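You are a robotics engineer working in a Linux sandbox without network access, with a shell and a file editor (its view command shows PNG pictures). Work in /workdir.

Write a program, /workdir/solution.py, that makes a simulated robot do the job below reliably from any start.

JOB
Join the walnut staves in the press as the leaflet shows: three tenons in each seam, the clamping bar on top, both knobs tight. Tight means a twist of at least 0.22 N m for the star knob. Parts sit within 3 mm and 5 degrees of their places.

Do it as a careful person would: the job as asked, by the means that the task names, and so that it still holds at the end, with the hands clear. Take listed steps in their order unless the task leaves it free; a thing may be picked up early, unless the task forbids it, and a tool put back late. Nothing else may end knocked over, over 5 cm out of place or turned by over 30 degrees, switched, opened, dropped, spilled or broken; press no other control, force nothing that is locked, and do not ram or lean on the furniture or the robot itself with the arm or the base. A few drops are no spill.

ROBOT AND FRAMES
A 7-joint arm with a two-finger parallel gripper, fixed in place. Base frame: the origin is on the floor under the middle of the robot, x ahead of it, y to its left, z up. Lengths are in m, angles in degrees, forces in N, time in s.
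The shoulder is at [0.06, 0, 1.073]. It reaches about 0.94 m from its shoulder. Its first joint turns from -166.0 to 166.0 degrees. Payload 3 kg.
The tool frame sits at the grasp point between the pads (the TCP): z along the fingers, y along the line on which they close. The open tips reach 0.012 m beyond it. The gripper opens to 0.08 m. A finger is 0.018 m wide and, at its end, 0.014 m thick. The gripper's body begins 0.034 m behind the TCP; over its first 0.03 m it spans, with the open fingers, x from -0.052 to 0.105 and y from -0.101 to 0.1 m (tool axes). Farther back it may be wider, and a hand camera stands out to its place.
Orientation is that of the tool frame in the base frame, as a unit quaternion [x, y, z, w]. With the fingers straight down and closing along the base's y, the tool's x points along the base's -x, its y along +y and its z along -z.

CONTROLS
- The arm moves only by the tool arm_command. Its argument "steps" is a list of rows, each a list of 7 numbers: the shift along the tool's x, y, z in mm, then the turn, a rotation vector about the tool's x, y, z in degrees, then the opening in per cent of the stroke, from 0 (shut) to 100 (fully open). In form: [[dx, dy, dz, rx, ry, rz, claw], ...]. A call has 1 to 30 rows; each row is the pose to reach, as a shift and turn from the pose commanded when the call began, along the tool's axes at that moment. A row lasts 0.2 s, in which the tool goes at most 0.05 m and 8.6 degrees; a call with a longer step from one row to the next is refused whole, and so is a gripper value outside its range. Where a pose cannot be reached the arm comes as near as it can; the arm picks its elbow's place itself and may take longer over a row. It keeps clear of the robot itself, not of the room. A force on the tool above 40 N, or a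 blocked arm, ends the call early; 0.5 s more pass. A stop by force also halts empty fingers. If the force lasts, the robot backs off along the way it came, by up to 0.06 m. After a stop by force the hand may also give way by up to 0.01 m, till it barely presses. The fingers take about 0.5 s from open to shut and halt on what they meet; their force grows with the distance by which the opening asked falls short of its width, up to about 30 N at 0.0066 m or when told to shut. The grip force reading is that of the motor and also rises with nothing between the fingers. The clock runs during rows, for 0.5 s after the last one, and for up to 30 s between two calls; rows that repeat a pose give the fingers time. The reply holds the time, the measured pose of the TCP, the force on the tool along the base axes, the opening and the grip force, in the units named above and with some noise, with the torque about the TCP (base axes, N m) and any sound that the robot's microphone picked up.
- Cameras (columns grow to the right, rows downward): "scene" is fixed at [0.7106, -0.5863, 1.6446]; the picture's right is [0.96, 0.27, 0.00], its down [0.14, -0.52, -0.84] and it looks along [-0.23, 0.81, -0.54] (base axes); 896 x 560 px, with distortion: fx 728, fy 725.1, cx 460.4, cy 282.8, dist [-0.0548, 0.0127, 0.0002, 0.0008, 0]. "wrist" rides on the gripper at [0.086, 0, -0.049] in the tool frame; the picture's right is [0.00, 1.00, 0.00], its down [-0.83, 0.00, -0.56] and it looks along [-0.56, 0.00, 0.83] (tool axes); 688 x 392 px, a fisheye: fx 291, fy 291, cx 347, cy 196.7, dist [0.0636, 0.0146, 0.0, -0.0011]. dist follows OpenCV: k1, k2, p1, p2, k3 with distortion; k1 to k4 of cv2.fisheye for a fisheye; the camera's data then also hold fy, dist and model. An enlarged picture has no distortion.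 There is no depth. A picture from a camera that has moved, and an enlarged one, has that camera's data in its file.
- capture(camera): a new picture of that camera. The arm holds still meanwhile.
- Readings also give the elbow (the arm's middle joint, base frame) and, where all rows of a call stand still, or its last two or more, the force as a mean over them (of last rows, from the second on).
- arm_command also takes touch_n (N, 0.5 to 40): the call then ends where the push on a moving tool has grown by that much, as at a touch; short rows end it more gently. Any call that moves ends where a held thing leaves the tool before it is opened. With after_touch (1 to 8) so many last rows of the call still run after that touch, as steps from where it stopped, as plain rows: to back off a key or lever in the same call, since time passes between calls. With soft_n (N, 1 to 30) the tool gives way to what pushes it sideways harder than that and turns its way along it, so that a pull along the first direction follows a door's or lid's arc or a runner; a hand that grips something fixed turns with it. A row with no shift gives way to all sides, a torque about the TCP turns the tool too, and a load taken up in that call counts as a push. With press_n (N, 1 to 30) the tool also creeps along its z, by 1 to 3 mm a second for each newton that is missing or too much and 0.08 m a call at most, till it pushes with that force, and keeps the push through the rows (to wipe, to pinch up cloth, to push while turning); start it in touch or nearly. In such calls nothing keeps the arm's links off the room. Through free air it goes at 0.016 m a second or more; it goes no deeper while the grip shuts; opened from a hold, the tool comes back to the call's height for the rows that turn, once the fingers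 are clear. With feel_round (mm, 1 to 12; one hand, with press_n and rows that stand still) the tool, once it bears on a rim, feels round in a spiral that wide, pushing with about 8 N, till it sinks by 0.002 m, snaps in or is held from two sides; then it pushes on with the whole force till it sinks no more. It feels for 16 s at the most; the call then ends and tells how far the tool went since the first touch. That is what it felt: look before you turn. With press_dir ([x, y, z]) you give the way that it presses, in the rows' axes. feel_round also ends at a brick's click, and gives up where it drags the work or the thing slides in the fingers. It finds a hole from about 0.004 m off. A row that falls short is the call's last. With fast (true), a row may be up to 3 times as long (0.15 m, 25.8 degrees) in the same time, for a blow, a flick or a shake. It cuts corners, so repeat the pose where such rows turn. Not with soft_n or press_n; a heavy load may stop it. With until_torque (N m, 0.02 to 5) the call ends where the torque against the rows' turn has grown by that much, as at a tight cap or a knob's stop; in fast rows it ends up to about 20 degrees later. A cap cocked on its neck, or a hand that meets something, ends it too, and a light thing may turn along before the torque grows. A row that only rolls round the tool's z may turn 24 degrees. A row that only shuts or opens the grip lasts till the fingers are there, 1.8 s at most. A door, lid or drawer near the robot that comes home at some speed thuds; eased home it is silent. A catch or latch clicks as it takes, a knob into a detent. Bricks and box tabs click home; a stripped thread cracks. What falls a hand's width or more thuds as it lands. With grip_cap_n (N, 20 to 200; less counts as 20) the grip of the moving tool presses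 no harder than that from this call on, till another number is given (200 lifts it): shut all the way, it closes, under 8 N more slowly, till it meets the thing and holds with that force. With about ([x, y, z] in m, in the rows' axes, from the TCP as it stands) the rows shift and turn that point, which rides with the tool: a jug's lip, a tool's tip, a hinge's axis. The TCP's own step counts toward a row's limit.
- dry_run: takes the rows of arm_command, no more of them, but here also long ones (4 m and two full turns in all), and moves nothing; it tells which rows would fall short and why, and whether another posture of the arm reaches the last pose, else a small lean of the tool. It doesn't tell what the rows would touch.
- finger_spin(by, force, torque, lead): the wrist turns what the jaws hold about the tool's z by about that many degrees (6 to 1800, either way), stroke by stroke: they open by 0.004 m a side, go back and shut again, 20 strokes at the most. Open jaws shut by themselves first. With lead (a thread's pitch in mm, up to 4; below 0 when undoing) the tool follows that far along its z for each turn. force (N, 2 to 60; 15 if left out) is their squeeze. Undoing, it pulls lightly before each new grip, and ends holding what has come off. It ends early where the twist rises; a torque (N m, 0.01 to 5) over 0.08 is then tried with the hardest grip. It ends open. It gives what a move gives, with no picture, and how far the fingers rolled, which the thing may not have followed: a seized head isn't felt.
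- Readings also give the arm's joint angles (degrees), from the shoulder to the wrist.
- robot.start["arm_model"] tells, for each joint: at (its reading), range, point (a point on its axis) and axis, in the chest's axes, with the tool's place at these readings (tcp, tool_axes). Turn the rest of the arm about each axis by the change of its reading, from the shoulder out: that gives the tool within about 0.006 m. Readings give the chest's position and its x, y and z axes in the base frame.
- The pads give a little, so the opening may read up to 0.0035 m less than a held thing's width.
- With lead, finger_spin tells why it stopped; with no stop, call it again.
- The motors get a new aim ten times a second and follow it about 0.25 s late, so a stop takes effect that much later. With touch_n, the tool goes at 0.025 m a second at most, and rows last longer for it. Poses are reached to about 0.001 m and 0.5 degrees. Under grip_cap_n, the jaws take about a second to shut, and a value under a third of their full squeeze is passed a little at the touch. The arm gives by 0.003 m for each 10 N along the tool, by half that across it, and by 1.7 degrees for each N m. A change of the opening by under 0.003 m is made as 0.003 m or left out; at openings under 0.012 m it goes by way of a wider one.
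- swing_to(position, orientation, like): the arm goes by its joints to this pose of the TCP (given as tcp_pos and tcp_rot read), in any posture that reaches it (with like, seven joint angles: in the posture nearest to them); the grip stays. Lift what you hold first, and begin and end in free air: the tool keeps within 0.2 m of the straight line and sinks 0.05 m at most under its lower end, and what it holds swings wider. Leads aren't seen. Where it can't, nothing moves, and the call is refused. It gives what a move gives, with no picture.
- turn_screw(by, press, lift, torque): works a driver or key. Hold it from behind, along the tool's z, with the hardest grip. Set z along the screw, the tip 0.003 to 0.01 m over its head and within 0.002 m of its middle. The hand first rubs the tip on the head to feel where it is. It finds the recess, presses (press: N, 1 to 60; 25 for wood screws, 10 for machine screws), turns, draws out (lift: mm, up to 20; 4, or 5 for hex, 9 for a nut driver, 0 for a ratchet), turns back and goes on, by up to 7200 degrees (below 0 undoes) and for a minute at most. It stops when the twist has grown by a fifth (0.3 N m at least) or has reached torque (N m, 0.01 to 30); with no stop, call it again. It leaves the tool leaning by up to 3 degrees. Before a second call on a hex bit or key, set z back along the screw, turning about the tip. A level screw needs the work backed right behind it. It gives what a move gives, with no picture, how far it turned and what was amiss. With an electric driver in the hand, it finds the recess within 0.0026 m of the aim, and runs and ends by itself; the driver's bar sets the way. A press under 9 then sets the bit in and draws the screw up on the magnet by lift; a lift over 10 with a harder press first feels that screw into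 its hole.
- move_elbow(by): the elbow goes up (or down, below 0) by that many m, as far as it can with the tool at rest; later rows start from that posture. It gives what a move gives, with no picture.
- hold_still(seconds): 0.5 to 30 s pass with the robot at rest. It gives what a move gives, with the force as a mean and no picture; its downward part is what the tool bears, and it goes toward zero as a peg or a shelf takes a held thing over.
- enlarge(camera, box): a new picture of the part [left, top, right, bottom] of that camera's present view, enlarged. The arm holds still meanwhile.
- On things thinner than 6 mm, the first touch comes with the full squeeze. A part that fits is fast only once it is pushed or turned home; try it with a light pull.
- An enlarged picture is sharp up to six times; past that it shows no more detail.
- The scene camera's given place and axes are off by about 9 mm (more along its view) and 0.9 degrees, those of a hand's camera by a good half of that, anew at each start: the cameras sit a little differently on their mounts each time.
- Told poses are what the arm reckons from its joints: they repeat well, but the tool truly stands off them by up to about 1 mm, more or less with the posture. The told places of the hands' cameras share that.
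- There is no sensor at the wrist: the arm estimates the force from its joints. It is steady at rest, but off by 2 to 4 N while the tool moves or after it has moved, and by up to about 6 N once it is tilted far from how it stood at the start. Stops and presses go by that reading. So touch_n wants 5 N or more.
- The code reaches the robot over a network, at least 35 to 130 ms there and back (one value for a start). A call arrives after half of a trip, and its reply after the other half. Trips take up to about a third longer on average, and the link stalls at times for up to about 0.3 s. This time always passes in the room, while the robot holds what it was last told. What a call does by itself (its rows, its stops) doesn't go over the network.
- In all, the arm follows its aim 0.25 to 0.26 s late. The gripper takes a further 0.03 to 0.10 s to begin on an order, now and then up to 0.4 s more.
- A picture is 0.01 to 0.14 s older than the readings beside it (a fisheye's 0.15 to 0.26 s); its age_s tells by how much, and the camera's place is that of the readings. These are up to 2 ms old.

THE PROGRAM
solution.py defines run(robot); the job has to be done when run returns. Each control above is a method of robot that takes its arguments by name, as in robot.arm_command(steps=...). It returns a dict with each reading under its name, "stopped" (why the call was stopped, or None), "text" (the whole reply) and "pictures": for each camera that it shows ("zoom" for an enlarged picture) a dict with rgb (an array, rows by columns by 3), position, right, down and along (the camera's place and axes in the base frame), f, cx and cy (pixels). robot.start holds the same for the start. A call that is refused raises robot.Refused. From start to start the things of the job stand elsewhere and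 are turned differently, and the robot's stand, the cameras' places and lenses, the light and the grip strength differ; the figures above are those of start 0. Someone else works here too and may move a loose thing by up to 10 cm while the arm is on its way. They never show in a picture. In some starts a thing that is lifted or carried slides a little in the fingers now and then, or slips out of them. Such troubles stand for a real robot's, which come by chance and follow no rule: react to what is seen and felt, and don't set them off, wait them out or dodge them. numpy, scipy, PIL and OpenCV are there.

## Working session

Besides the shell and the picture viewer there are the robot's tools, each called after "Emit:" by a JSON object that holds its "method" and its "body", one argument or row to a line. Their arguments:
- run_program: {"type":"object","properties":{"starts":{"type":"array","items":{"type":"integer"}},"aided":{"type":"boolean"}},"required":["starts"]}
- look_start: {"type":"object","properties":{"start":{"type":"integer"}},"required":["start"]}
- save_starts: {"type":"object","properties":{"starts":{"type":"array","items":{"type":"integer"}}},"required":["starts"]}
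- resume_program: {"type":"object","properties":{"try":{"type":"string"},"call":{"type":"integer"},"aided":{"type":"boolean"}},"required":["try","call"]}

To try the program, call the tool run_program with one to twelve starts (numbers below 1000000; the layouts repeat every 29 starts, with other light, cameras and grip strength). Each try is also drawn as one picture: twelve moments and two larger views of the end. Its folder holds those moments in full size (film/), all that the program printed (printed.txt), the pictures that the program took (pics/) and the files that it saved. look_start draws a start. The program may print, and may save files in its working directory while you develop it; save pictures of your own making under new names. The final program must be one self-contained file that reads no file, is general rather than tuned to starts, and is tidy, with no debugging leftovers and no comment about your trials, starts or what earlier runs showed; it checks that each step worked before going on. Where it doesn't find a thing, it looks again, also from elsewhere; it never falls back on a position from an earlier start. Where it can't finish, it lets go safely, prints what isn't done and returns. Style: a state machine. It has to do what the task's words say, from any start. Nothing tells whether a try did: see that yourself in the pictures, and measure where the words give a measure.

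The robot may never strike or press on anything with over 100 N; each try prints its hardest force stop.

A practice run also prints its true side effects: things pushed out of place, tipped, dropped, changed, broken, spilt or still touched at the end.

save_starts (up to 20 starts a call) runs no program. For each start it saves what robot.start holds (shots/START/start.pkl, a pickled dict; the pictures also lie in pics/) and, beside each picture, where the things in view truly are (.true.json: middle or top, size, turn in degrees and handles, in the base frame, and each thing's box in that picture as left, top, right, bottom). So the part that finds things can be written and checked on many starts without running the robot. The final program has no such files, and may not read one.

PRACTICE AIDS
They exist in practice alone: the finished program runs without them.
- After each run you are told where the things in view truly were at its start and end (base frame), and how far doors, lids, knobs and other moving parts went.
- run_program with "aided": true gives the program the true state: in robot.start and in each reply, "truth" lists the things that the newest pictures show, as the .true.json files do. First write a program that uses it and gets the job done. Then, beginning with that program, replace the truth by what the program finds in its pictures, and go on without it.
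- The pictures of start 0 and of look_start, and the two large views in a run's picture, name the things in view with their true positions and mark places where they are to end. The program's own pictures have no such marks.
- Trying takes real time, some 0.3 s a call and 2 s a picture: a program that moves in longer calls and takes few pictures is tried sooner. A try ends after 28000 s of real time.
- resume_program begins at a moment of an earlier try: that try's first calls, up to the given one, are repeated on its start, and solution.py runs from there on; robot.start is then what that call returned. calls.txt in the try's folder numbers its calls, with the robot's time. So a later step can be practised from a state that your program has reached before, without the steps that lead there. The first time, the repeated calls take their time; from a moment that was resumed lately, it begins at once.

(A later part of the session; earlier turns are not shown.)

```bash
cd /workdir; cat src/60_bench.py src/65_grips.py
```

```text
# ---------------------------------------------------------------- the bench and what is on it


class Kind:
    """A sort of part: its shape, size, colour, and the turn about its upright after which it looks the same."""

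    def __init__(self, name, shape, size, material, period=180.0):
        self.name, self.shape, self.material, self.period = name, shape, material, period
        self.length, self.width, self.height = size
        self.is_long = self.length > 4 * self.width
        self.centre = shift(z=-self.height / 2)
        self.turned_over = self.centre @ turn(y=180) @ inverse(self.centre)


STAVE_SIZE = (STAVE_LENGTH, STAVE_THICKNESS, STAVE_HEIGHT)
FIRST_STAVE = Kind("first outer stave", stave_shape(above=True, below=False), STAVE_SIZE, walnut)
INNER_STAVE = Kind("inner stave", stave_shape(above=True, below=True), STAVE_SIZE, walnut)
LAST_STAVE = Kind("last outer stave", stave_shape(above=False, below=True), STAVE_SIZE, walnut)
MORTISED_STAVE = Kind("stave with mortises", FIRST_STAVE.shape, STAVE_SIZE, walnut)
TENON = Kind("tenon", tenon_shape(), (TENON_WIDTH, TENON_THICKNESS, TENON_LENGTH), beech)
BAR = Kind("bar", bar_shape(), (BAR_LENGTH, BAR_WIDTH, BAR_HEIGHT), maple)
KNOB = Kind("knob", knob_shape(), (34 * MM, 34 * MM, KNOB_HEIGHT), orange, 60.0)
RACK = Kind("rack", rack_shape(), (RACK_LENGTH, RACK_WIDTH, RACK_HEIGHT), maple)
STAVES = (FIRST_STAVE, INNER_STAVE, LAST_STAVE, MORTISED_STAVE)
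PLAIN = (LAST_STAVE, BAR)
REVERSIBLE = (INNER_STAVE, TENON, BAR)

# The bench and its surroundings in the press's frame, whose y points away from the robot.
BENCH_LOW, BENCH_HIGH = np.array([-0.6, -0.25]), np.array([0.6, 0.385])
SURROUNDINGS = np.array([((-1.5, -0.27, -0.5), (0.62, 0.6, -PRESS_HEIGHT)),    # the top
                         ((-1.5, -0.27, -0.5), (-0.68, 0.6, 0.05)),            # things on the next bench
                         ((-1.5, 0.35, -0.5), (1.5, 0.6, 1.5)),                # the wall and the window
                         ((0.65, -0.03, -0.5), (1.2, 0.6, 1.0))])              # the extractor
LEAFLET_LINE = shift(0, 0.165, -PRESS_HEIGHT) @ turn(x=LEAFLET_RISE)


class Part(Body):
    """A part of some kind. One that has fallen may lie in any way, and keeps the views in which it was found."""

    def __init__(self, kind, pose, sightings=()):
        super().__init__(kind.shape, pose)
        self.kind, self.sightings = kind, sightings

    def become(self, kind):
        self.kind, self.shape = kind, kind.shape

    def middle(self):
        return self.pose @ self.kind.centre

    def outline(self, margin=0.0):
        return box_points(self.middle(), np.array([self.kind.length, self.kind.width, self.kind.height]) / 2 + margin)


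def resting(kind, pose):
    """A part's pose, raised or lowered till it touches the bench."""
    return raised(pose, TABLE - apply(pose, kind.shape.point)[:, 2].min())


def obstacle(pose, boxes):
    """A body that is only kept clear of."""
    shape = Shape()
    shape.bulk = np.array(boxes)
    return Body(shape, pose)


STANDING = (20 * MM, 20 * MM, 0.4 * MM, 0.08, 0.08, 10.0)
IN_HAND = (5 * MM, 0.5 * MM, 3 * MM, 1.0, 2.0, 1.0)
GOOD_FIT, SURE_FIT = 0.55, 0.68


def fit_standing(part, views, others, doubt=4 * MM, tolerance=0.6 * MM):
    """Fits a part that stands on a level surface to the views; tells how well it then agrees with them."""
    turning = min(math.degrees(doubt / part.shape.radius), part.kind.period / 4)
    search(part, views, (doubt, doubt, 0, 0, 0, turning), others)
    if part.kind.is_long:
        refine({part: (part.pose.copy(), STANDING)}, views, others, reaches=(2 * MM,))
        search(part, views, (3 * doubt, 0, 0, 0, 0, 0), others)
    refine({part: (part.pose.copy(), STANDING)}, views, others)
    return quality_of(part, views, others, tolerance)


def fit_freely(part, views, others):
    """Fits a part that may lie in any way to the views."""
    turning = math.degrees(1 * MM / part.shape.radius)
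    search(part, views, (1 * MM,) * 3 + (turning,) * 3, others)
    refine({part: (part.pose.copy(), (3 * MM,) * 3 + (5.0,) * 3)}, views, others)


def fit_in_hand(part, view):
    """Fits a held part, which may have slid between the pads, to a view; tells whether that has worked.

    Where the view shows neither an end nor a mortise of a long part, the grip is taken to be where it was along it.
    """
    before, trials = part.pose, []
    rocking = 7.0 if part.kind is KNOB else 0.3
    for slide in itertools.product((0, 6, -6, 12, -12), (0, 4, 8, -4), (0, 8, -8, 16, -16, 24, -24)):
        part.pose = shift(slide[0] * MM, 0, slide[1] * MM) @ turn(y=slide[2]) @ before
        search(part, [view], in_own_axes((2 * MM, 0.3 * MM, 1.5 * MM, rocking, 2.5, rocking), part.pose))
        refine({part: (part.pose.copy(), in_own_axes(IN_HAND, part.pose))}, [view])
        if part.kind.is_long and agreement(part, [view], tags=["end", "mortise"])[1] < 8:
            part.pose = part.pose @ shift(inverse(part.pose)[0, 3] - inverse(before)[0, 3])
        trials.append((evidence(part, view) - 0.03 * np.linalg.norm((part.pose - before)[:3, 3]) / MM, part.pose))
    part.pose = max(trials, key=lambda trial: trial[0])[1]
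    if agreement(part, [view])[0] > 0.75:
        return True
    part.pose = before
    return False


def quality_of(part, views, others, tolerance=0.6 * MM):
    """How well the views confirm a part's pose, from 0 to 1. Its ends have to be confirmed as well."""
    share, count = agreement(part, views, others, tolerance=tolerance)
    end_share, end_count = agreement(part, views, others, ["end"], 1.5 * tolerance)
    return min(share * min(1.0, count / (0.15 * len(part.shape.point))), end_share + 0.2 if end_count > 3 else 1.0)


def colour_share(part, views, others):
    """How much of what the views show at a part's place has the colour of its material."""
    size = np.array([part.kind.length, part.kind.width, part.kind.height])
    points = np.vstack([box_points(part.middle(), size * inset) for inset in (0.2, 0.35)])
    shares = np.concatenate([sample(colour_image(view, part.kind.material), view.pixels(points[None]))[0, view.sees(points, others)]
                             for view in views])
    return shares.mean() if len(shares) else 0.0


def find_parts(kind, count, views, frame, half, known):
    """Up to count parts of a kind that stand on the bench within half of the frame, the clearest first."""
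    top = TABLE + kind.height
    plan = Plan(views, kind.material, frame, half, (top - 0.5 * kind.height, top))
    for body in known:
        plan.blank(body)
    found = []
    for _ in range(count):
        trials = []
        for pose in plan.rectangles(kind.length, kind.width, 4, kind.period):
            part = Part(kind, pose)
            quality = fit_standing(part, views, [*known, *found], tolerance=1 * MM)
            trials.append((1.0 if kind is KNOB else quality, part))
            if trials[-1][0] > 0.85:
                break
        quality, part = max(trials, key=lambda trial: trial[0], default=(0, None))
        if quality < (SURE_FIT if kind.is_long else GOOD_FIT):
            break
        found.append(part)
        plan.blank(part)
    return found


def silhouette(kind, view, spot, known):
    """The outline pixels of what has a kind of part's colour near a spot."""
    reach = (kind.shape.radius + 0.015) * view.scale(spot)
    near = [outline for outline in patches(view, kind.material, known)
            if np.linalg.norm(outline.mean(axis=0) - view.pixels(spot)) < reach]
    return [pixel for outline in near if cv2.contourArea(outline) > 0.2 * cv2.contourArea(near[0]) for pixel in outline]


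def find_fallen(kind, spot, views, known, others):
    """A part of a kind that lies in any way near a spot, or None. It is fitted to its silhouettes, then to its edges."""
    ways, points = circle(1.0, 16).T, apply(inverse(kind.centre), kind.shape.point[::2])
    outlines = [silhouette(kind, view, spot, known) for view in views]
    if not all(outlines):
        return None
    extents = [(np.array(outline) @ ways).max(axis=0) for outline in outlines]
    scales = [view.scale(spot) * MM for view in views]

    def misfit(twist, start):
        placed = apply(start @ from_twist(twist), points)
        return np.concatenate([((view.pixels(placed) @ ways).max(axis=0) - extent) / scale
                               for view, extent, scale in zip(views, extents, scales)])

    parts = []
    for tilt in ((0, 0), (45, 0), (90, 0), (0, 45), (0, 90), *([(135, 0), (180, 0)] if kind is KNOB else [])):
        starts = [upright(*spot, yaw) @ turn(*tilt) for yaw in range(0, 360, 30)]
        fits = [least_squares(misfit, np.zeros(6), x_scale=[MM] * 3 + [3] * 3, loss="soft_l1", max_nfev=20, args=[start])
                for start in starts]
        start, fit = min(zip(starts, fits), key=lambda pair: pair[1].cost)
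        pose = start @ from_twist(fit.x) @ inverse(kind.centre)
        poses = sorted([pose, pose @ kind.turned_over], key=lean_of)
        parts += [Part(kind, pose, views) for pose in (poses[:1] if kind in REVERSIBLE else poses)]
    for part in parts:
        fit_freely(part, views, others)
    part = max(parts, key=lambda part: quality_of(part, views, others, 0.3 * MM))
    return part if quality_of(part, views, others) > GOOD_FIT and colour_share(part, views, others) > 0.5 else None


def brightness(view, points):
    return sample(view.contrast_image(0.7), view.pixels(points))[..., 0]


def mortise_darkness(stave, views, others):
    """How much darker than the wood a stave's top is at the places of mortises (as a logarithm)."""
    places = MORTISE_PITCH * np.arange(-1, 2)[:, None] + np.array([0, 4, -4, 25, -25]) * MM
    points = apply(stave.pose, places[..., None] * [1, 0, 0])
    steps = []
    for view in views:
        light = brightness(view, points)
        seen = view.sees(points.reshape(-1, 3) + 1 * MM * UP, others).reshape(places.shape).all(axis=1)
        steps += list((light[:, 3:].mean(axis=1) - light[:, :3].mean(axis=1))[seen])
    return float(np.median(steps)) if steps else math.nan


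def tick_points(stave, lower):
    """Sample points across the places of a stave's six upper or lower chalk ticks: tick, height, offset."""
    side, place, height, offset = np.meshgrid((1, -1), (-1, 0, 1), np.linspace(3, 10, 8), np.linspace(-4, 4, 41), indexing="ij")
    points = np.stack([place * MORTISE_PITCH + offset * MM, side * STAVE_THICKNESS / 2,
                       height * MM - STAVE_HEIGHT if lower else -height * MM], axis=-1)
    return apply(stave.pose, points.reshape(6, 8, 41, 3))


def tick_ratios(stave, view, others):
    """For each upper chalk tick that the view shows clearly, how the tick below it compares."""
    ratios = []
    for pair in zip(tick_points(stave, False), tick_points(stave, True)):
        if all(view.sees(points[::7, ::20].reshape(-1, 3), [stave, *others]).all() for points in pair):
            profiles = [brightness(view, points).mean(axis=0) for points in pair]
            upper, lower = (np.max(profile[12:29] - (profile[4:21] + profile[20:37]) / 2) for profile in profiles)
            if upper > 0.05:
                ratios.append(lower / upper)
    return ratios


def job_steps():
    """The parts in the leaflet's order, each with its place in the press's frame."""
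    steps = []
    for level, kind in enumerate((FIRST_STAVE, INNER_STAVE, INNER_STAVE, LAST_STAVE), 1):
        top = level * STAVE_HEIGHT
        steps.append((kind, shift(z=top)))
        if kind is not LAST_STAVE:
            steps += [(TENON, shift(place * MORTISE_PITCH, 0, top + TENON_OUT)) for place in (-1, 0, 1)]
    steps.append((BAR, shift(z=top + BAR_HEIGHT)))
    return steps + [(KNOB, shift(end * ROD_PLACE, 0, ROD_HEIGHT + KNOB_HEIGHT - KNOB_CATCH)) for end in (-1, 1)]


KNOB_CATCH = 7.5 * MM
STEPS = job_steps()
BAR_STEP = len(STEPS) - 3


class Bench:
    """What is known of the things on the bench. The built parts are in the order of the steps."""

    def __init__(self, press, shoulder):
        self.press = press
        self.leaflet = None
        self.back = obstacle(press.pose @ LEAFLET_LINE, [((-0.6, 0, -0.12), (0.6, LEAFLET_HEIGHT, 0.015))])
        self.surroundings = obstacle(press.pose, SURROUNDINGS)
        self.robot = obstacle(shift(*shoulder), [((-0.2, -0.13, -0.6), (0.11, 0.13, 0.12))])
        self.rack = self.held = None
        self.loose, self.built = [], []

    def things(self, *without):
        things = [self.press, self.leaflet, self.rack, *self.loose, *self.built]
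        return [thing for thing in things if thing is not None and thing not in without]

    def obstacles(self, *without):
        """All that the arm has to keep clear of; while the leaflet is not found, it may be anywhere along the back."""
        fixed = [self.surroundings, self.robot] + ([] if self.leaflet else [self.back])
        return [thing for thing in fixed if thing not in without] + self.things(*without)

    def in_view(self, *without):
        """All that may hide something from a camera."""
        return self.things(*without) + [part for part in [self.held] if part not in (None, *without)]

    def lookalikes(self, kind):
        """The known things that have a kind of part's colour, or pictures of it."""
        alike = [thing for thing in self.things(self.press, self.leaflet) if thing.kind.material is kind.material]
        return alike + [self.leaflet or self.back] + ([self.press] if kind.material is maple else [])

    def missing(self):
        """The parts that are still needed, and neither on the bench nor in the hand."""
        needed = collections.Counter(kind for kind, _ in STEPS[len(self.built):])
        return needed - collections.Counter(part.kind for part in (*self.loose, self.held) if part)

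    def sort_outer_staves(self, views):
        """An outer stave that stands upside down has been taken for the other one."""
        for seen, kind in itertools.permutations((FIRST_STAVE, LAST_STAVE)):
            staves = [part for part in self.loose if part.kind is seen]
            if self.missing()[kind] and len(staves) > len(self.turns().get(seen, ())):
                self.forget(staves[-1])
                self.loose.append(Part(kind, staves[-1].pose @ kind.turned_over, views))

    def in_rack(self, part):
        return (part.kind is TENON and self.rack is not None and lean_of(part.pose) < 10
                and min(np.linalg.norm((self.rack.pose @ slot - part.pose)[:3, 3]) for slot in RACK_SLOTS) < 0.012)

    def forget(self, part):
        """Strikes off a thing that is not where it was; the rack goes with its tenons."""
        gone = [other for other in self.loose if other is part or part is self.rack and self.in_rack(other)]
        self.loose = [other for other in self.loose if other not in gone]
        if part is self.rack:
            self.rack = None

    def take(self, part, tool, flip):
        self.loose.remove(part)
        self.held, part.held, part.pose, part.sightings = part, True, inverse(tool) @ part.pose @ flip, ()

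    def put(self, tool, among):
        """The held part comes to stand where it is, among the loose or the built parts: upright, if it nearly is so."""
        part, pose = self.held, tool @ self.held.pose
        if lean_of(pose) < 45:
            pose = upright(*pose[:3, 3], yaw_of(pose))
        self.held, part.held, part.pose = None, False, pose if among is self.built else resting(part.kind, pose)
        among.append(part)

    def local(self, pose):
        return inverse(self.press.pose) @ pose

    def support(self):
        """The newest stave, with the place that it should have."""
        staves = [(part, place) for part, (kind, place) in zip(self.built, STEPS) if kind in STAVES]
        return staves[-1] if staves else (self.press, np.eye(4))

    def turns(self):
        """The steps that are still to do, by the kind of part that they take."""
        turns = {}
        for step in range(len(self.built), len(STEPS)):
            turns.setdefault(STEPS[step][0], []).append(step)
        return turns

    def foreseen(self, step, *without):
        """The obstacles that there will be when a step is due."""
        turns = self.turns()
        gone = [part for part in self.loose if turns.get(part.kind, [step])[-1] < step]
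        coming = [Part(kind, self.press.pose @ place) for kind, place in STEPS[len(self.built):step]]
        return self.obstacles(*gone, *without) + coming

    def on_top(self, points, margin=0.0):
        """Whether all the points lie over the bench top, that far from its edges."""
        points = apply(inverse(self.press.pose), points)[..., :2]
        return bool(np.all((points > BENCH_LOW + margin) & (points < BENCH_HIGH - margin)))
# ---------------------------------------------------------------- grips

GRIP_WIDTH = {**dict.fromkeys(STAVES, STAVE_THICKNESS), TENON: TENON_THICKNESS, BAR: BAR_WIDTH, KNOB: 37.2 * MM}
GRIP_DEPTHS = {**dict.fromkeys(STAVES, (0.016, 0.008, 0.002)), TENON: (0.004, 0.001), BAR: (0.007, 0.002, -0.004, -0.008),
               KNOB: (0.004, -0.001)}
LOOK_HEIGHT = {**dict.fromkeys(STAVES, 0.09), TENON: 0.055, BAR: 0.11, KNOB: 0.055}
PITCHES, PLAYS = (0, 12, 22, 32, -8), (0.007, 0.003)


def column_over(tool, height):
    return [raised(tool, rise) for rise in np.linspace(0, height, 4)]


def clear_height(kind, pose):
    """How far the tool rises from a part, to be clear of it and to see it."""
    return LOOK_HEIGHT[kind] + kind.length / 2 * abs(pose[2, 0])


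def slant_of(tool):
    return lean_of(tool @ FINGERS_DOWN)


def tip_at(point, yaw, pitch):
    """The tool pose whose lowest fingertip edge is at a point."""
    tool = turn(z=yaw) @ FINGERS_DOWN @ turn(y=pitch)
    return shift(*(point - apply(tool, (-9 * MM * np.sign(pitch), 0, 12 * MM)))) @ tool


class Grip:
    """A way to hold a kind of part: the tool's pose in the part's frame, and a cost that grows with the risk.

    The hand may come in leaning about the part's length; the part then rights itself between the pads.
    A grip that is not firm only serves to slide the part over the bench.
    """

    flip, lean = np.eye(4), np.eye(4)
    firm, feel, steepest = True, 0.0, 45.0

    def on(self, pose):
        return pose @ self.flip @ self.hold @ self.lean

    def suits(self, pose):
        """Whether the fingers can come down on both sides of a part at a pose."""
        tool = pose @ self.flip @ self.hold
        return abs(tool[2, 1]) < 0.72 and slant_of(tool) < self.steepest

    def way_up(self, pose):
        """Tool poses from the grip to above the part: first along the faces that it holds, then straight up."""
        across = (pose @ self.flip @ self.hold)[:3, 1]
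        way = [shift(*rise * unit(UP - across * across[2])) @ self.on(pose) for rise in (0, 0.02, 0.04)]
        return way + column_over(way[-1], clear_height(self.kind, pose) - 0.04)[1:]

    def spares_part(self):
        """Whether the hand's body keeps clear of the part."""
        hand = np.vstack([hand_blocks(0)[:1], HAND_EXTRAS])
        return Blocks([(np.eye(4), self.kind.shape.bulk)]).gaps_to_boxes(self.hold, hand).min() > 2 * HAND_MARGIN

    def holds(self, width):
        return self.widths[0] < width < self.widths[1]


class FaceGrip(Grip):
    """A grip with the pads flat on a part's faces, from its top or from that far round its length."""

    steepest = 95.0

    def __init__(self, kind, offset, depth, yaw, pitch, lean, play, face=0):
        width, height = (kind.height, kind.width) if face % 180 else (GRIP_WIDTH[kind], kind.height)
        askew = abs(wrap(yaw, kind.period))
        self.kind, self.lean = kind, turn(x=lean)
        self.hold = kind.centre @ turn(x=face) @ upright(offset, 0, height / 2 - depth, yaw) @ FINGERS_DOWN @ turn(y=pitch)
        self.width = width + 4.3 * MM * math.sin(math.radians(3 * askew))
        self.widths = width + np.array([-3.5, 6 if kind is KNOB else 2]) * MM
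        self.opening = min(self.width + 2 * play + 0.026 * math.tan(math.radians(abs(lean))), Arm.FULL_OPENING)
        self.firm = abs(offset) < 0.08 and depth > -0.005
        self.risk = (abs(offset) / 0.036 + abs(lean) / (2 if kind is TENON else 5) + 1.2 * (askew > 0)
                     + (GRIP_DEPTHS[kind][0] - depth) / 0.006 + (play < 0.005) + 3 * (not self.firm))
        self.cost = self.risk + abs(pitch) / 7


class EdgeGrip(Grip):
    """A grip with the very fingertips on the edges of a tenon that lies flat. They feel for the surface first."""

    kind, feel, width, widths = TENON, 4 * MM, TENON_WIDTH, TENON_WIDTH + np.array([-3.5, 2]) * MM

    def __init__(self, other_end, face, yaw, pitch, play):
        toward_tip = pitch * math.cos(math.radians(yaw))
        along = (3 if toward_tip > 0 else 9 if pitch else 1) * MM
        self.hold = turn(z=face) @ turn(x=-90) @ turn(z=90) @ tip_at((along, 0, -1.5 * MM), yaw, pitch)
        self.flip = TENON.turned_over if other_end else np.eye(4)
        self.opening = self.width + 2 * play
        self.cost = 3 + abs(toward_tip - 10) / 15 + yaw / 400 + (play < 0.005)


class TipGrip(Grip):
    """The shut fingertips pressed on top of a part, to drag it."""

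    firm, feel, width, opening, widths = False, 4 * MM, 0.0, 0.0, (-1.0, 3 * MM)

    def __init__(self, part, along, pitch, yaw):
        x, y, _ = apply(part.middle(), (along * part.kind.length, 0, 0))
        top = apply(part.pose, part.shape.point)[:, 2].max()
        self.kind, self.hold = part.kind, inverse(part.pose) @ tip_at((x, y, top), yaw, pitch)
        self.cost = 7 + abs(pitch) / 15 + 10 * abs(along)


def both_ways(*values):
    return [0, *(side * value for value in values for side in (1, -1))]


@functools.cache
def grips_for(kind):
    """All grips with which a kind of part can be taken to its seat or aside, the best first."""
    offsets = both_ways(0.018, 0.036, 0.054, 0.072, 0.11, kind.length / 2 - 0.009) if kind.is_long else [0]
    leans = both_ways(3, 6, 9, 12) if kind is TENON else both_ways(7, 13, 20, 27, 35)
    choices = itertools.product(offsets, GRIP_DEPTHS[kind], range(0, 360, 15 if kind is KNOB else 180), PITCHES, leans, PLAYS)
    grips = [FaceGrip(kind, *choice) for choice in choices if choice[1] > -0.005 or not choice[4]]
    if kind is TENON:
        slants = [(0, pitch) for pitch in (0, 10, 20, 32, -10)] + [(180, pitch) for pitch in (0, 10, -10, -20)]
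        grips += [EdgeGrip(end, face, *slant, play) for end, face, slant, play
                  in itertools.product((False, True), (0, 180), slants, (0.006, 0.003))]
    return sorted(filter(Grip.spares_part, grips), key=lambda grip: grip.cost)


@functools.cache
def stances(kind):
    """The poses on the bench in which a part may be let go, each with its rank.

    The best is upright. A knob rights itself from a small lean; a part on its end or edge is righted by a further grip.
    """
    leans = (0, 12, 24, 90, 100, 108) if kind is KNOB else (0, 180) if kind in REVERSIBLE else (0,)
    leans += (90,) * kind.is_long
    return [(lean % 180 / 10, resting(kind, turn(y=lean) @ turn(z=spin) @ inverse(kind.centre)))
            for lean in leans for spin in range(0, 360, 30 if kind is KNOB else 180) if lean % 180 or not spin]


def stances_for(kind, hold, opening):
    """The stances in which the hand can let go of a part that it holds in some way, each with a cost."""
    bench = Room(None, [obstacle(shift(z=TABLE), [((-1, -1, -1), (1, 1, 0))])])
    tools = [(rank, stance, stance @ hold) for rank, stance in stances(kind)]
    return [(2 * rank + (slant_of(tool) / 40) ** 2, stance) for rank, stance, tool in tools
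            if abs(tool[2, 1]) < 0.3 and slant_of(tool) < FaceGrip.steepest and bench.hand_gap(tool, opening) > 0]


def is_progress(pose, stance):
    """Whether a stance is upright, or else well different from how a part lies."""
    return abs(stance[2, 2]) > 0.8 or pose[2, :3] @ stance[2, :3] < 0.9


@functools.cache
def turnings(kind):
    """The grips on a fallen part, each with a stance in which it can then be let go and the cost of both."""
    if kind is KNOB:
        choices = itertools.product([0], [0.007], range(0, 360, 30), range(-100, 101, 10), [0], PLAYS, (0, 180))
    else:
        choices = itertools.product(both_ways(0.035, 0.07), GRIP_DEPTHS[kind][:3], (0, 180), PITCHES, both_ways(13, 27),
                                    PLAYS, range(0, 360, 90))
    grips = filter(Grip.spares_part, (FaceGrip(kind, *choice) for choice in choices))
    return [(grip.risk + cost, grip, stance) for grip in grips for cost, stance in stances_for(kind, grip.hold, grip.opening)]
```

```bash
cd /workdir; cat src/70_plan.py
```

```text
# ---------------------------------------------------------------- choosing errands, places and routes

SEAT_DEPTH = {FIRST_STAVE: CHEEK_HEIGHT, INNER_STAVE: TENON_OUT, LAST_STAVE: TENON_OUT, TENON: TENON_LENGTH - TENON_OUT,
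              BAR: ROD_HEIGHT - 4 * STAVE_HEIGHT, KNOB: KNOB_CATCH}
HOVER, SLIDE_LIFT, PIVOT = 8 * MM, 2 * MM, 5 * MM
KNOB_START_ROLL = -140.0
KNOB_CLEAR = 0.052
DETOUR_COST = 2.2
LAST_RESORT = 0.3


def hang_angle(tenon):
    """By how much a tenon in the hand points from the fingers' direction toward the tool's x."""
    return math.degrees(math.atan2(-tenon.pose[0, 2], -tenon.pose[2, 2]))


class Errand:
    """A part, the grip, swivel and margins with which it is taken, and the pose and swivel with which it is set down.

    It goes to its seat in the press, is carried, slid or dragged to a better place on the bench, or is turned upright.
    """

    def __init__(self, part, take, goal, goal_swivel, way):
        self.part, self.goal, self.goal_swivel, self.way = part, goal, goal_swivel, way
        self.grip, self.swivel, self.margins = take


SEAT, CARRY, SLIDE, DRAG, TURN = "seat", "carry", "slide", "drag", "turn"


class Planner:
    def __init__(self, chain, bench):
        self.chain, self.bench = chain, bench
        self.failed = []

    def has_failed(self, tool):
        """Whether two grips have already failed at about this pose of the tool."""
        return sum(np.abs(tool - other)[:3, 3].max() < 2 * MM and np.abs(tool - other).max() < 0.04 for other in self.failed) > 1

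    def next_errand(self):
        """The step that is due, unless a part has fallen or should first be moved to where the hand can get at it."""
        bench, due = self.bench, len(self.bench.built)
        errand = next(filter(None, (self.salvage(part) for part in bench.loose if part.sightings)), None)
        if errand:
            return errand
        standing = [part for part in bench.loose if not part.sightings]
        for kind, steps in sorted(bench.turns().items(), key=lambda item: -item[1][0]):
            parts = [part for part in standing if part.kind is kind and kind is not TENON]
            for part, step in zip(sorted(parts, key=lambda part: -self.cost(part, steps[-1])), steps):
                budget = self.cost(part, step) - DETOUR_COST
                errand = self.shift_aside(part, step, budget, 1.0)
                if not errand and budget == math.inf:
                    errand = self.shift_aside(part, step, budget, LAST_RESORT) or self.drag_clear(part)
                if errand:
                    return errand
        kind = STEPS[due][0]
        last = bench.turns()[kind][-1]
        for margins in (1.0, LAST_RESORT):
            errands = list(filter(None, (self.fetch(part, due, margins=margins) for part in standing if part.kind is kind)))
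            if errands:
                return min(errands, key=lambda errand: errand.grip.cost - 0.9 * min(self.cost(errand.part, last), 30))
        return None

    def salvage(self, part):
        """The next errand for a fallen part. A stave is first stood on the bench, where its edges can be told apart."""
        due = len(self.bench.built)
        is_due = part.kind is STEPS[due][0]
        if part.kind is TENON:
            return is_due and (self.fetch(part, due) or self.drag_clear(part) or self.fetch(part, due, margins=LAST_RESORT))
        return (is_due and part.kind not in STAVES and self.fetch(part, due, limit=5)
                or self.righting(part) or self.drag_clear(part) or self.righting(part, margins=LAST_RESORT))

    def righting(self, part, pose=None, gap=0.5 * MM, margins=1.0, limit=math.inf):
        """The best way to take a fallen part so that it can be turned upright or toward that, or None."""
        pose, costs = part.pose if pose is None else pose, {}
        for cost, grip, stance in turnings(part.kind):
            if grip.risk < limit and is_progress(pose, stance) and grip.suits(pose):
                costs[grip] = min(cost + (slant_of(grip.on(pose)) / 40) ** 2, costs.get(grip, math.inf))
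        for take in self.takes(self.bench.obstacles(part), pose, sorted(costs, key=costs.get), gap, margins):
            return Errand(part, take, pose, take[1], TURN)
        return None

    def is_handy(self, part, pose, limit):
        """Whether a grip that costs less than the limit will get a part on from a pose."""
        if part.kind is TENON or lean_of(pose) < 5 or part.kind in REVERSIBLE and lean_of(pose) > 175:
            pose = pose @ part.kind.turned_over if lean_of(pose) > 175 else pose
            return self.fetch(part, self.bench.turns()[part.kind][0], raised(pose, 2.5 * MM * (part.kind is TENON)), limit)
        return self.righting(part, pose, limit=limit)

    def cost(self, part, step, pose=None, limit=math.inf):
        errand = self.fetch(part, step, pose, limit)
        return errand.grip.cost if errand else math.inf

    def takes(self, obstacles, pose, grips, gap=0.5 * MM, margins=1.0):
        """Those of the grips with which a part at a pose can be reached and lifted, each with a swivel and the margins."""
        room = Room(self.chain, obstacles, margins)
        beside = Room(self.chain, [body for body in obstacles if body not in (self.bench.surroundings, self.bench.rack)])
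        for grip in grips:
            tool, shape = grip.on(pose), grip.kind.shape
            if (self.chain.may_reach(tool) and grip.suits(pose) and room.hand_gap(tool, grip.opening) >= gap
                    and not self.has_failed(tool)):
                swivel = room.swivel_for(grip.way_up(pose), grip.opening, gap=gap)
                least = min(beside.body_gap(pose, shape), 0.0) - 2 * MM
                if swivel is not None and beside.body_gap(tool @ inverse(grip.hold), shape) > least:
                    yield grip, swivel, margins

    def still_takes(self, errand):
        """Whether an errand's grip still has room, now that its part has been measured from close by."""
        part, grip = errand.part, errand.grip
        room = Room(self.chain, self.bench.obstacles(part), errand.margins)
        return room.admits(grip.way_up(part.pose)[:3], grip.opening, gap=-1 * MM, swivel=errand.swivel)

    def spin_grip(self, knob):
        """The tool pose and the swivel for a grip across the lobes of a knob on its rod, with room to roll both ways."""
        room = Room(self.chain, self.bench.obstacles(knob))
        tools = [upright(*knob.pose[:3, 3], yaw_of(knob.pose) + yaw) @ grips_for(KNOB)[0].hold for yaw in range(0, 360, 60)]
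        tool = min(tools, key=lambda tool: abs(self.chain.roll(tool) + 75))
        return tool, room.swivel_for([tool], KNOB_CLEAR) or 0.0

    def seat_for(self, room, step, hold, width, near, gap=2 * MM):
        """A seat and a swivel for a part that is held in the given way; of several, the one with the least turning."""
        kind, place = STEPS[step]
        if kind is KNOB and slant_of(hold) > 4:
            return None
        wanted = KNOB_START_ROLL if kind is KNOB else self.chain.roll(near)
        seats = [self.bench.press.pose @ place @ turn(z=yaw) for yaw in range(0, 360, 30 if kind is KNOB else 180)]
        for seat in sorted(seats, key=lambda seat: abs(self.chain.roll(seat @ hold) - wanted)):
            swivel = room.swivel_for(column_over(seat @ hold, SEAT_DEPTH[kind] + HOVER), width + 0.014, gap=gap)
            if swivel is not None:
                return seat, swivel
        return None

    def fetch(self, part, step, pose=None, limit=math.inf, margins=1.0):
        """The best way to bring a part to its seat when a step is due, or None.

        A later step and a new pose have to leave more room.
        """
        gap = 0.5 * MM + 2 * MM * (step > len(self.bench.built)) + 2.5 * MM * (pose is not None)
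        pose = part.pose if pose is None else pose
        obstacles = self.bench.foreseen(step, part)
        room, seats = Room(self.chain, obstacles), {}
        grips = (grip for grip in grips_for(part.kind) if grip.firm and grip.cost < limit)
        for take in self.takes(obstacles, pose, grips, gap, margins):
            grip = take[0]
            if isinstance(grip, EdgeGrip):
                return Errand(part, take, None, 0.0, CARRY)
            key = grip.hold.tobytes()
            if key not in seats:
                seats[key] = self.seat_for(room, step, grip.hold, grip.width, grip.on(pose))
            if seats[key]:
                return Errand(part, take, *seats[key], SEAT)
        return None

    def free_places(self, part, stance):
        """Places on the bench with room for a part in a stance, the nearest first, each with whether it is a mere shift."""
        bench, here = self.bench, upright(*part.middle()[:2, 3], 0, yaw_of(part.pose))
        places = [(far, bench.press.pose @ turn(z=way) @ shift(far) @ turn(z=-way) @ bench.local(here), True)
                  for far in np.arange(0.02, 0.15, 0.02) for way in range(0, 360, 30)]
        for x, y, yaw in itertools.product(np.arange(-0.52, 0.53, 0.04), np.arange(-0.2, 0.2, 0.03), (0, 90)):
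            place = at_height(bench.press.pose @ upright(x, y, 0, yaw), 0)
            places.append((0.15 + np.linalg.norm(place[:3, 3] - here[:3, 3]), place, False))
        room = Room(self.chain, bench.obstacles(part, bench.surroundings))
        spare = 0.01 if abs(stance[2, 2]) > 0.99 else 0.05
        return [(place, shifted) for _, place, shifted in sorted(places, key=lambda place: place[0])
                if bench.on_top(Part(part.kind, place @ stance).outline(), 1.5 * spare)
                and room.body_gap(place @ stance, part.shape) > spare]

    def shift_aside(self, part, step, budget, margins):
        """A way to move a part to where it can be fetched when its step is due, or at least gripped firmly.

        Both grips together have to cost less than the budget.
        """
        obstacles = self.bench.obstacles(part)
        grips = (grip for grip in grips_for(part.kind) if grip.cost < budget)
        takes = list(itertools.islice(self.takes(obstacles, part.pose, grips, margins=margins), 30))
        if not takes:
            return None
        takes = [take for take in takes if take[0].cost < takes[0][0].cost + 3]
        budget -= takes[0][0].cost
        room, can_carry = Room(self.chain, obstacles), any(take[0].firm for take in takes)
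        stance = shift(z=TABLE + part.kind.height)
        places = [(place @ stance, shifted) for place, shifted in self.free_places(part, stance) if shifted or can_carry]
        tests = [lambda pose, limit=limit: self.fetch(part, step, pose, min(limit, budget)) for limit in (1.1, 2.6, 5)]
        if not can_carry and budget == math.inf:
            firm = [grip for grip in grips_for(part.kind) if grip.firm and grip.cost < 8]
            tests.append(lambda pose: next(self.takes(obstacles, pose, firm), None))
        for test, (pose, shifted) in itertools.product(tests, places):
            errands = (self.move_to(room, part, take, pose @ turn(z=yaw), shifted and not yaw)
                       for take in takes for yaw in np.arange(0, 360, part.kind.period))
            errand = test(pose) and next(filter(None, errands), None)
            if errand:
                return errand
        return None

    def drag_clear(self, part):
        """The errand that drags a part to the nearest place on the bench where it can be gripped."""
        bench, kind = self.bench, part.kind
        obstacles = bench.obstacles(part)
        room, beside = Room(self.chain, obstacles), Room(self.chain, bench.obstacles(part, bench.surroundings))
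        choices = itertools.product(both_ways(0.2, 0.4) if kind.is_long else [0], (0, 15, 30, -12), range(0, 360, 15))
        grips = sorted((TipGrip(part, *choice) for choice in choices), key=lambda grip: grip.cost)
        takes = list(itertools.islice(self.takes(obstacles, part.pose, grips, margins=LAST_RESORT), 24))
        least = min(beside.body_gap(raised(part.pose, 2 * MM), kind.shape), 2 * MM) - 1.5 * MM
        for far, way in itertools.product(np.arange(0.02, 0.45, 0.02) if takes else (), range(0, 360, 15)):
            way = bench.press.pose[:3, :3] @ turn(z=way)[:3, 0]
            moves = [shift(*share * far * way) for share in np.linspace(0, 1, 2 + int(far / 0.01))]
            landed = resting(kind, moves[-1] @ part.pose)
            if (bench.on_top(Part(kind, landed).outline(), 0.03) and beside.body_gap(landed, kind.shape) > 0.01
                    and all(beside.body_gap(raised(move @ part.pose, 2 * MM), kind.shape) > least for move in moves)
                    and self.is_handy(part, landed, 4)):
                for take in takes:
                    if room.admits([move @ take[0].on(part.pose) for move in moves], 0.0, gap=-2 * MM, swivel=take[1]):
                        return Errand(part, take, moves[-1] @ part.pose, take[1], DRAG)
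        return None

    def move_to(self, room, part, take, pose, shifted):
        """The errand that slides or carries a part to a pose, if there is room for it."""
        grip, swivel, _ = take
        column = column_over(pose @ grip.hold, LOOK_HEIGHT[part.kind])
        if shifted and not grip.firm and room.admits(column, grip.opening, swivel=swivel):
            way = straight(raised(grip.on(part.pose), SLIDE_LIFT), raised(column[0], SLIDE_LIFT), 0.015)
            beside = Room(self.chain, self.bench.obstacles(part, self.bench.surroundings))
            least = min(beside.body_gap(part.pose, part.shape), 3 * MM) - 1 * MM
            if (room.admits(way, grip.width, swivel=swivel)
                    and all(beside.body_gap(tool @ inverse(grip.hold), part.shape) > least for tool in way)):
                return Errand(part, take, pose, swivel, SLIDE)
        goal_swivel = room.swivel_for(column, grip.opening) if grip.firm else None
        return None if goal_swivel is None else Errand(part, take, pose, goal_swivel, CARRY)

    def destination(self, errand, near):
        """Brings an errand's goal into line with how its part truly lies in the hand.

        A part that cannot be seated so goes to a free place, if possible to one from which it is easily taken.
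        """
        part, width = errand.part, errand.grip.width
        room, hold = Room(self.chain, self.bench.obstacles()), inverse(part.pose)
        if errand.way == SEAT:
            seat = self.seat_for(room, len(self.bench.built), hold, width, near, gap=0.0)
            errand.way, errand.goal, errand.goal_swivel = (SEAT, *seat) if seat else (CARRY, None, 0.0)
            if seat:
                return
        planned, others = [errand.goal] * (errand.goal is not None), self.resting_places(errand, near, room)
        for pose in itertools.chain(*((others, planned) if errand.way == TURN else (planned, others))):
            swivel = room.swivel_for(column_over(pose @ hold, clear_height(part.kind, pose)), width + 0.014, gap=-0.5 * MM)
            if swivel is not None:
                errand.goal, errand.goal_swivel = pose, swivel
                return
        raise Trouble(f"there is no place for the {part.kind.name}")

    def resting_places(self, errand, near, room):
        """Poses on the bench in which the held part can be let go: by the best stance, the handiest and the nearest."""
        part, opening, hold = errand.part, errand.grip.width + 0.014, inverse(errand.part.pose)
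        for _, stance in sorted(stances_for(part.kind, hold, opening), key=lambda pair: pair[0]):
            if errand.way != TURN or is_progress(errand.goal, stance):
                places = self.free_places(Part(part.kind, near @ part.pose), stance)
                for limit, (place, _) in itertools.product((1.1, 5, None), places):
                    poses = [place @ turn(z=yaw) @ stance for yaw in np.arange(0, 360, part.kind.period)]
                    yield from (pose for pose in sorted(poses, key=lambda pose: abs(self.chain.roll(pose @ hold) + 45))
                                if room.admits([pose @ hold], opening, gap=-0.5 * MM)
                                and (limit is None or self.is_handy(part, pose, limit)))

    def upending(self, tenon, near):
        """Tool poses that press the tip of a tenon against the top of a rod, till it hangs straight from the fingers."""
        pivot, angle = apply(tenon.pose, (0, 0, -PIVOT)), hang_angle(tenon)
        side, room, ways = np.sign(angle), Room(self.chain, self.bench.obstacles()), []
        for end, yaw in itertools.product((1, -1), range(0, 360, 30)):
            frame, tools = self.bench.press.pose @ upright(end * ROD_PLACE, 0, ROD_HEIGHT + 18 * MM, yaw), []
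            for left in np.linspace(1, 0, 25):
                slope = math.radians(min(abs(angle), 40) * left)
                apart = ROD_RADIUS + TENON_THICKNESS / 2 * math.cos(slope) + (TENON_LENGTH - PIVOT - 1 * MM) * math.sin(slope)
                pitch = side * math.degrees(slope) - angle * left
                tools.append(frame @ shift(-side * apart) @ FINGERS_DOWN @ turn(y=pitch) @ shift(*-pivot))
            back = shift(*-side * 8 * MM * frame[:3, 0])
            tools = [back @ tools[0], *tools, back @ tools[-1]]
            checked = [*tools[::4], tools[-1]]
            if room.admits(checked, TENON_WIDTH, gap=3 * MM):
                ways.append((max(map(self.chain.strain, checked)) + abs(self.chain.roll(tools[0]) - self.chain.roll(near)) / 360, tools))
        if not ways:
            raise Trouble("there is no room to turn the tenon upright")
        return min(ways, key=lambda way: way[0])[1]

    def route(self, arm, goal, swivel=0.0):
        """Three legs to a goal in free air: up, round the front of the press or over it, and down."""
        room, load = Room(self.chain, self.bench.obstacles()), self.bench.held
        start, swivels, opening = arm.pose, (arm.swivel, swivel), max(arm.opening, arm.width)
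        hang = 0.03 if load is None else max(tool[2, 3] - apply(tool, load.outline())[:, 2].min() for tool in (start, goal))
        rod_top = self.bench.press.pose[2, 3] + ROD_HEIGHT
        lowest = max(min(start[2, 3], goal[2, 3]), rod_top - 0.125)
        over_all = max(start[2, 3], goal[2, 3], rod_top + KNOB_HEIGHT + 0.015 + hang)
        for need in (0.012, 0.004):
            for level in np.linspace(lowest, over_all, 1 + math.ceil((over_all - lowest) / 0.06)):
                ends = [self.hub(room, pose, level, swivel, opening, load) for pose, swivel in zip((start, goal), swivels)]
                for front in () if any(end is None for end in ends) else (None, -0.135, -0.17, -0.21):
                    across = self.across(*ends, front)
                    spare = [min(np.linalg.norm(pose[:2, 3] - end[:2, 3]) for end in ends) for pose in across]
                    if room.admits(across, opening, load, gap=np.minimum(0.15 * np.array(spare), need) - 1 * MM):
                        return ends[0], across, goal, swivel
        raise Trouble("there is no free way for the hand")

    def hub(self, room, pose, level, swivel, opening, load):
        """The place at a level or higher, above a pose or near that, which can be reached from it in a straight line."""
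        bearing, distance, height = self.chain.polar(pose[:3, 3])
        least = min(0.0, room.hand_gap(pose, opening), room.limb_gap(pose, swivel),
                    0.0 if load is None else room.body_gap(pose @ load.pose, load.shape)) - 1 * MM
        hub = pose.copy()
        for nearer in sorted(np.arange(-0.1, 0.25, 0.02), key=abs):
            hub[:3, 3] = self.chain.from_polar(bearing, distance - nearer, max(level, height))
            if (room.admits([hub], opening, load, gap=least)
                    and room.admits(straight(pose, hub), opening, load, gap=least, swivel=swivel)):
                return hub
        return None

    def across(self, start, goal, front):
        """A way, straight or through a lane that far in front of the press."""
        stops = [start, goal]
        if front is not None:
            away = self.bench.press.pose[:3, 1]
            stops[1:1] = [shift(*(away * min(front - self.bench.local(pose)[1, 3], 0))) @ pose for pose in stops]
        return [pose for first, last in zip(stops, stops[1:]) for pose in self.chain.sweep(first, last)]
```

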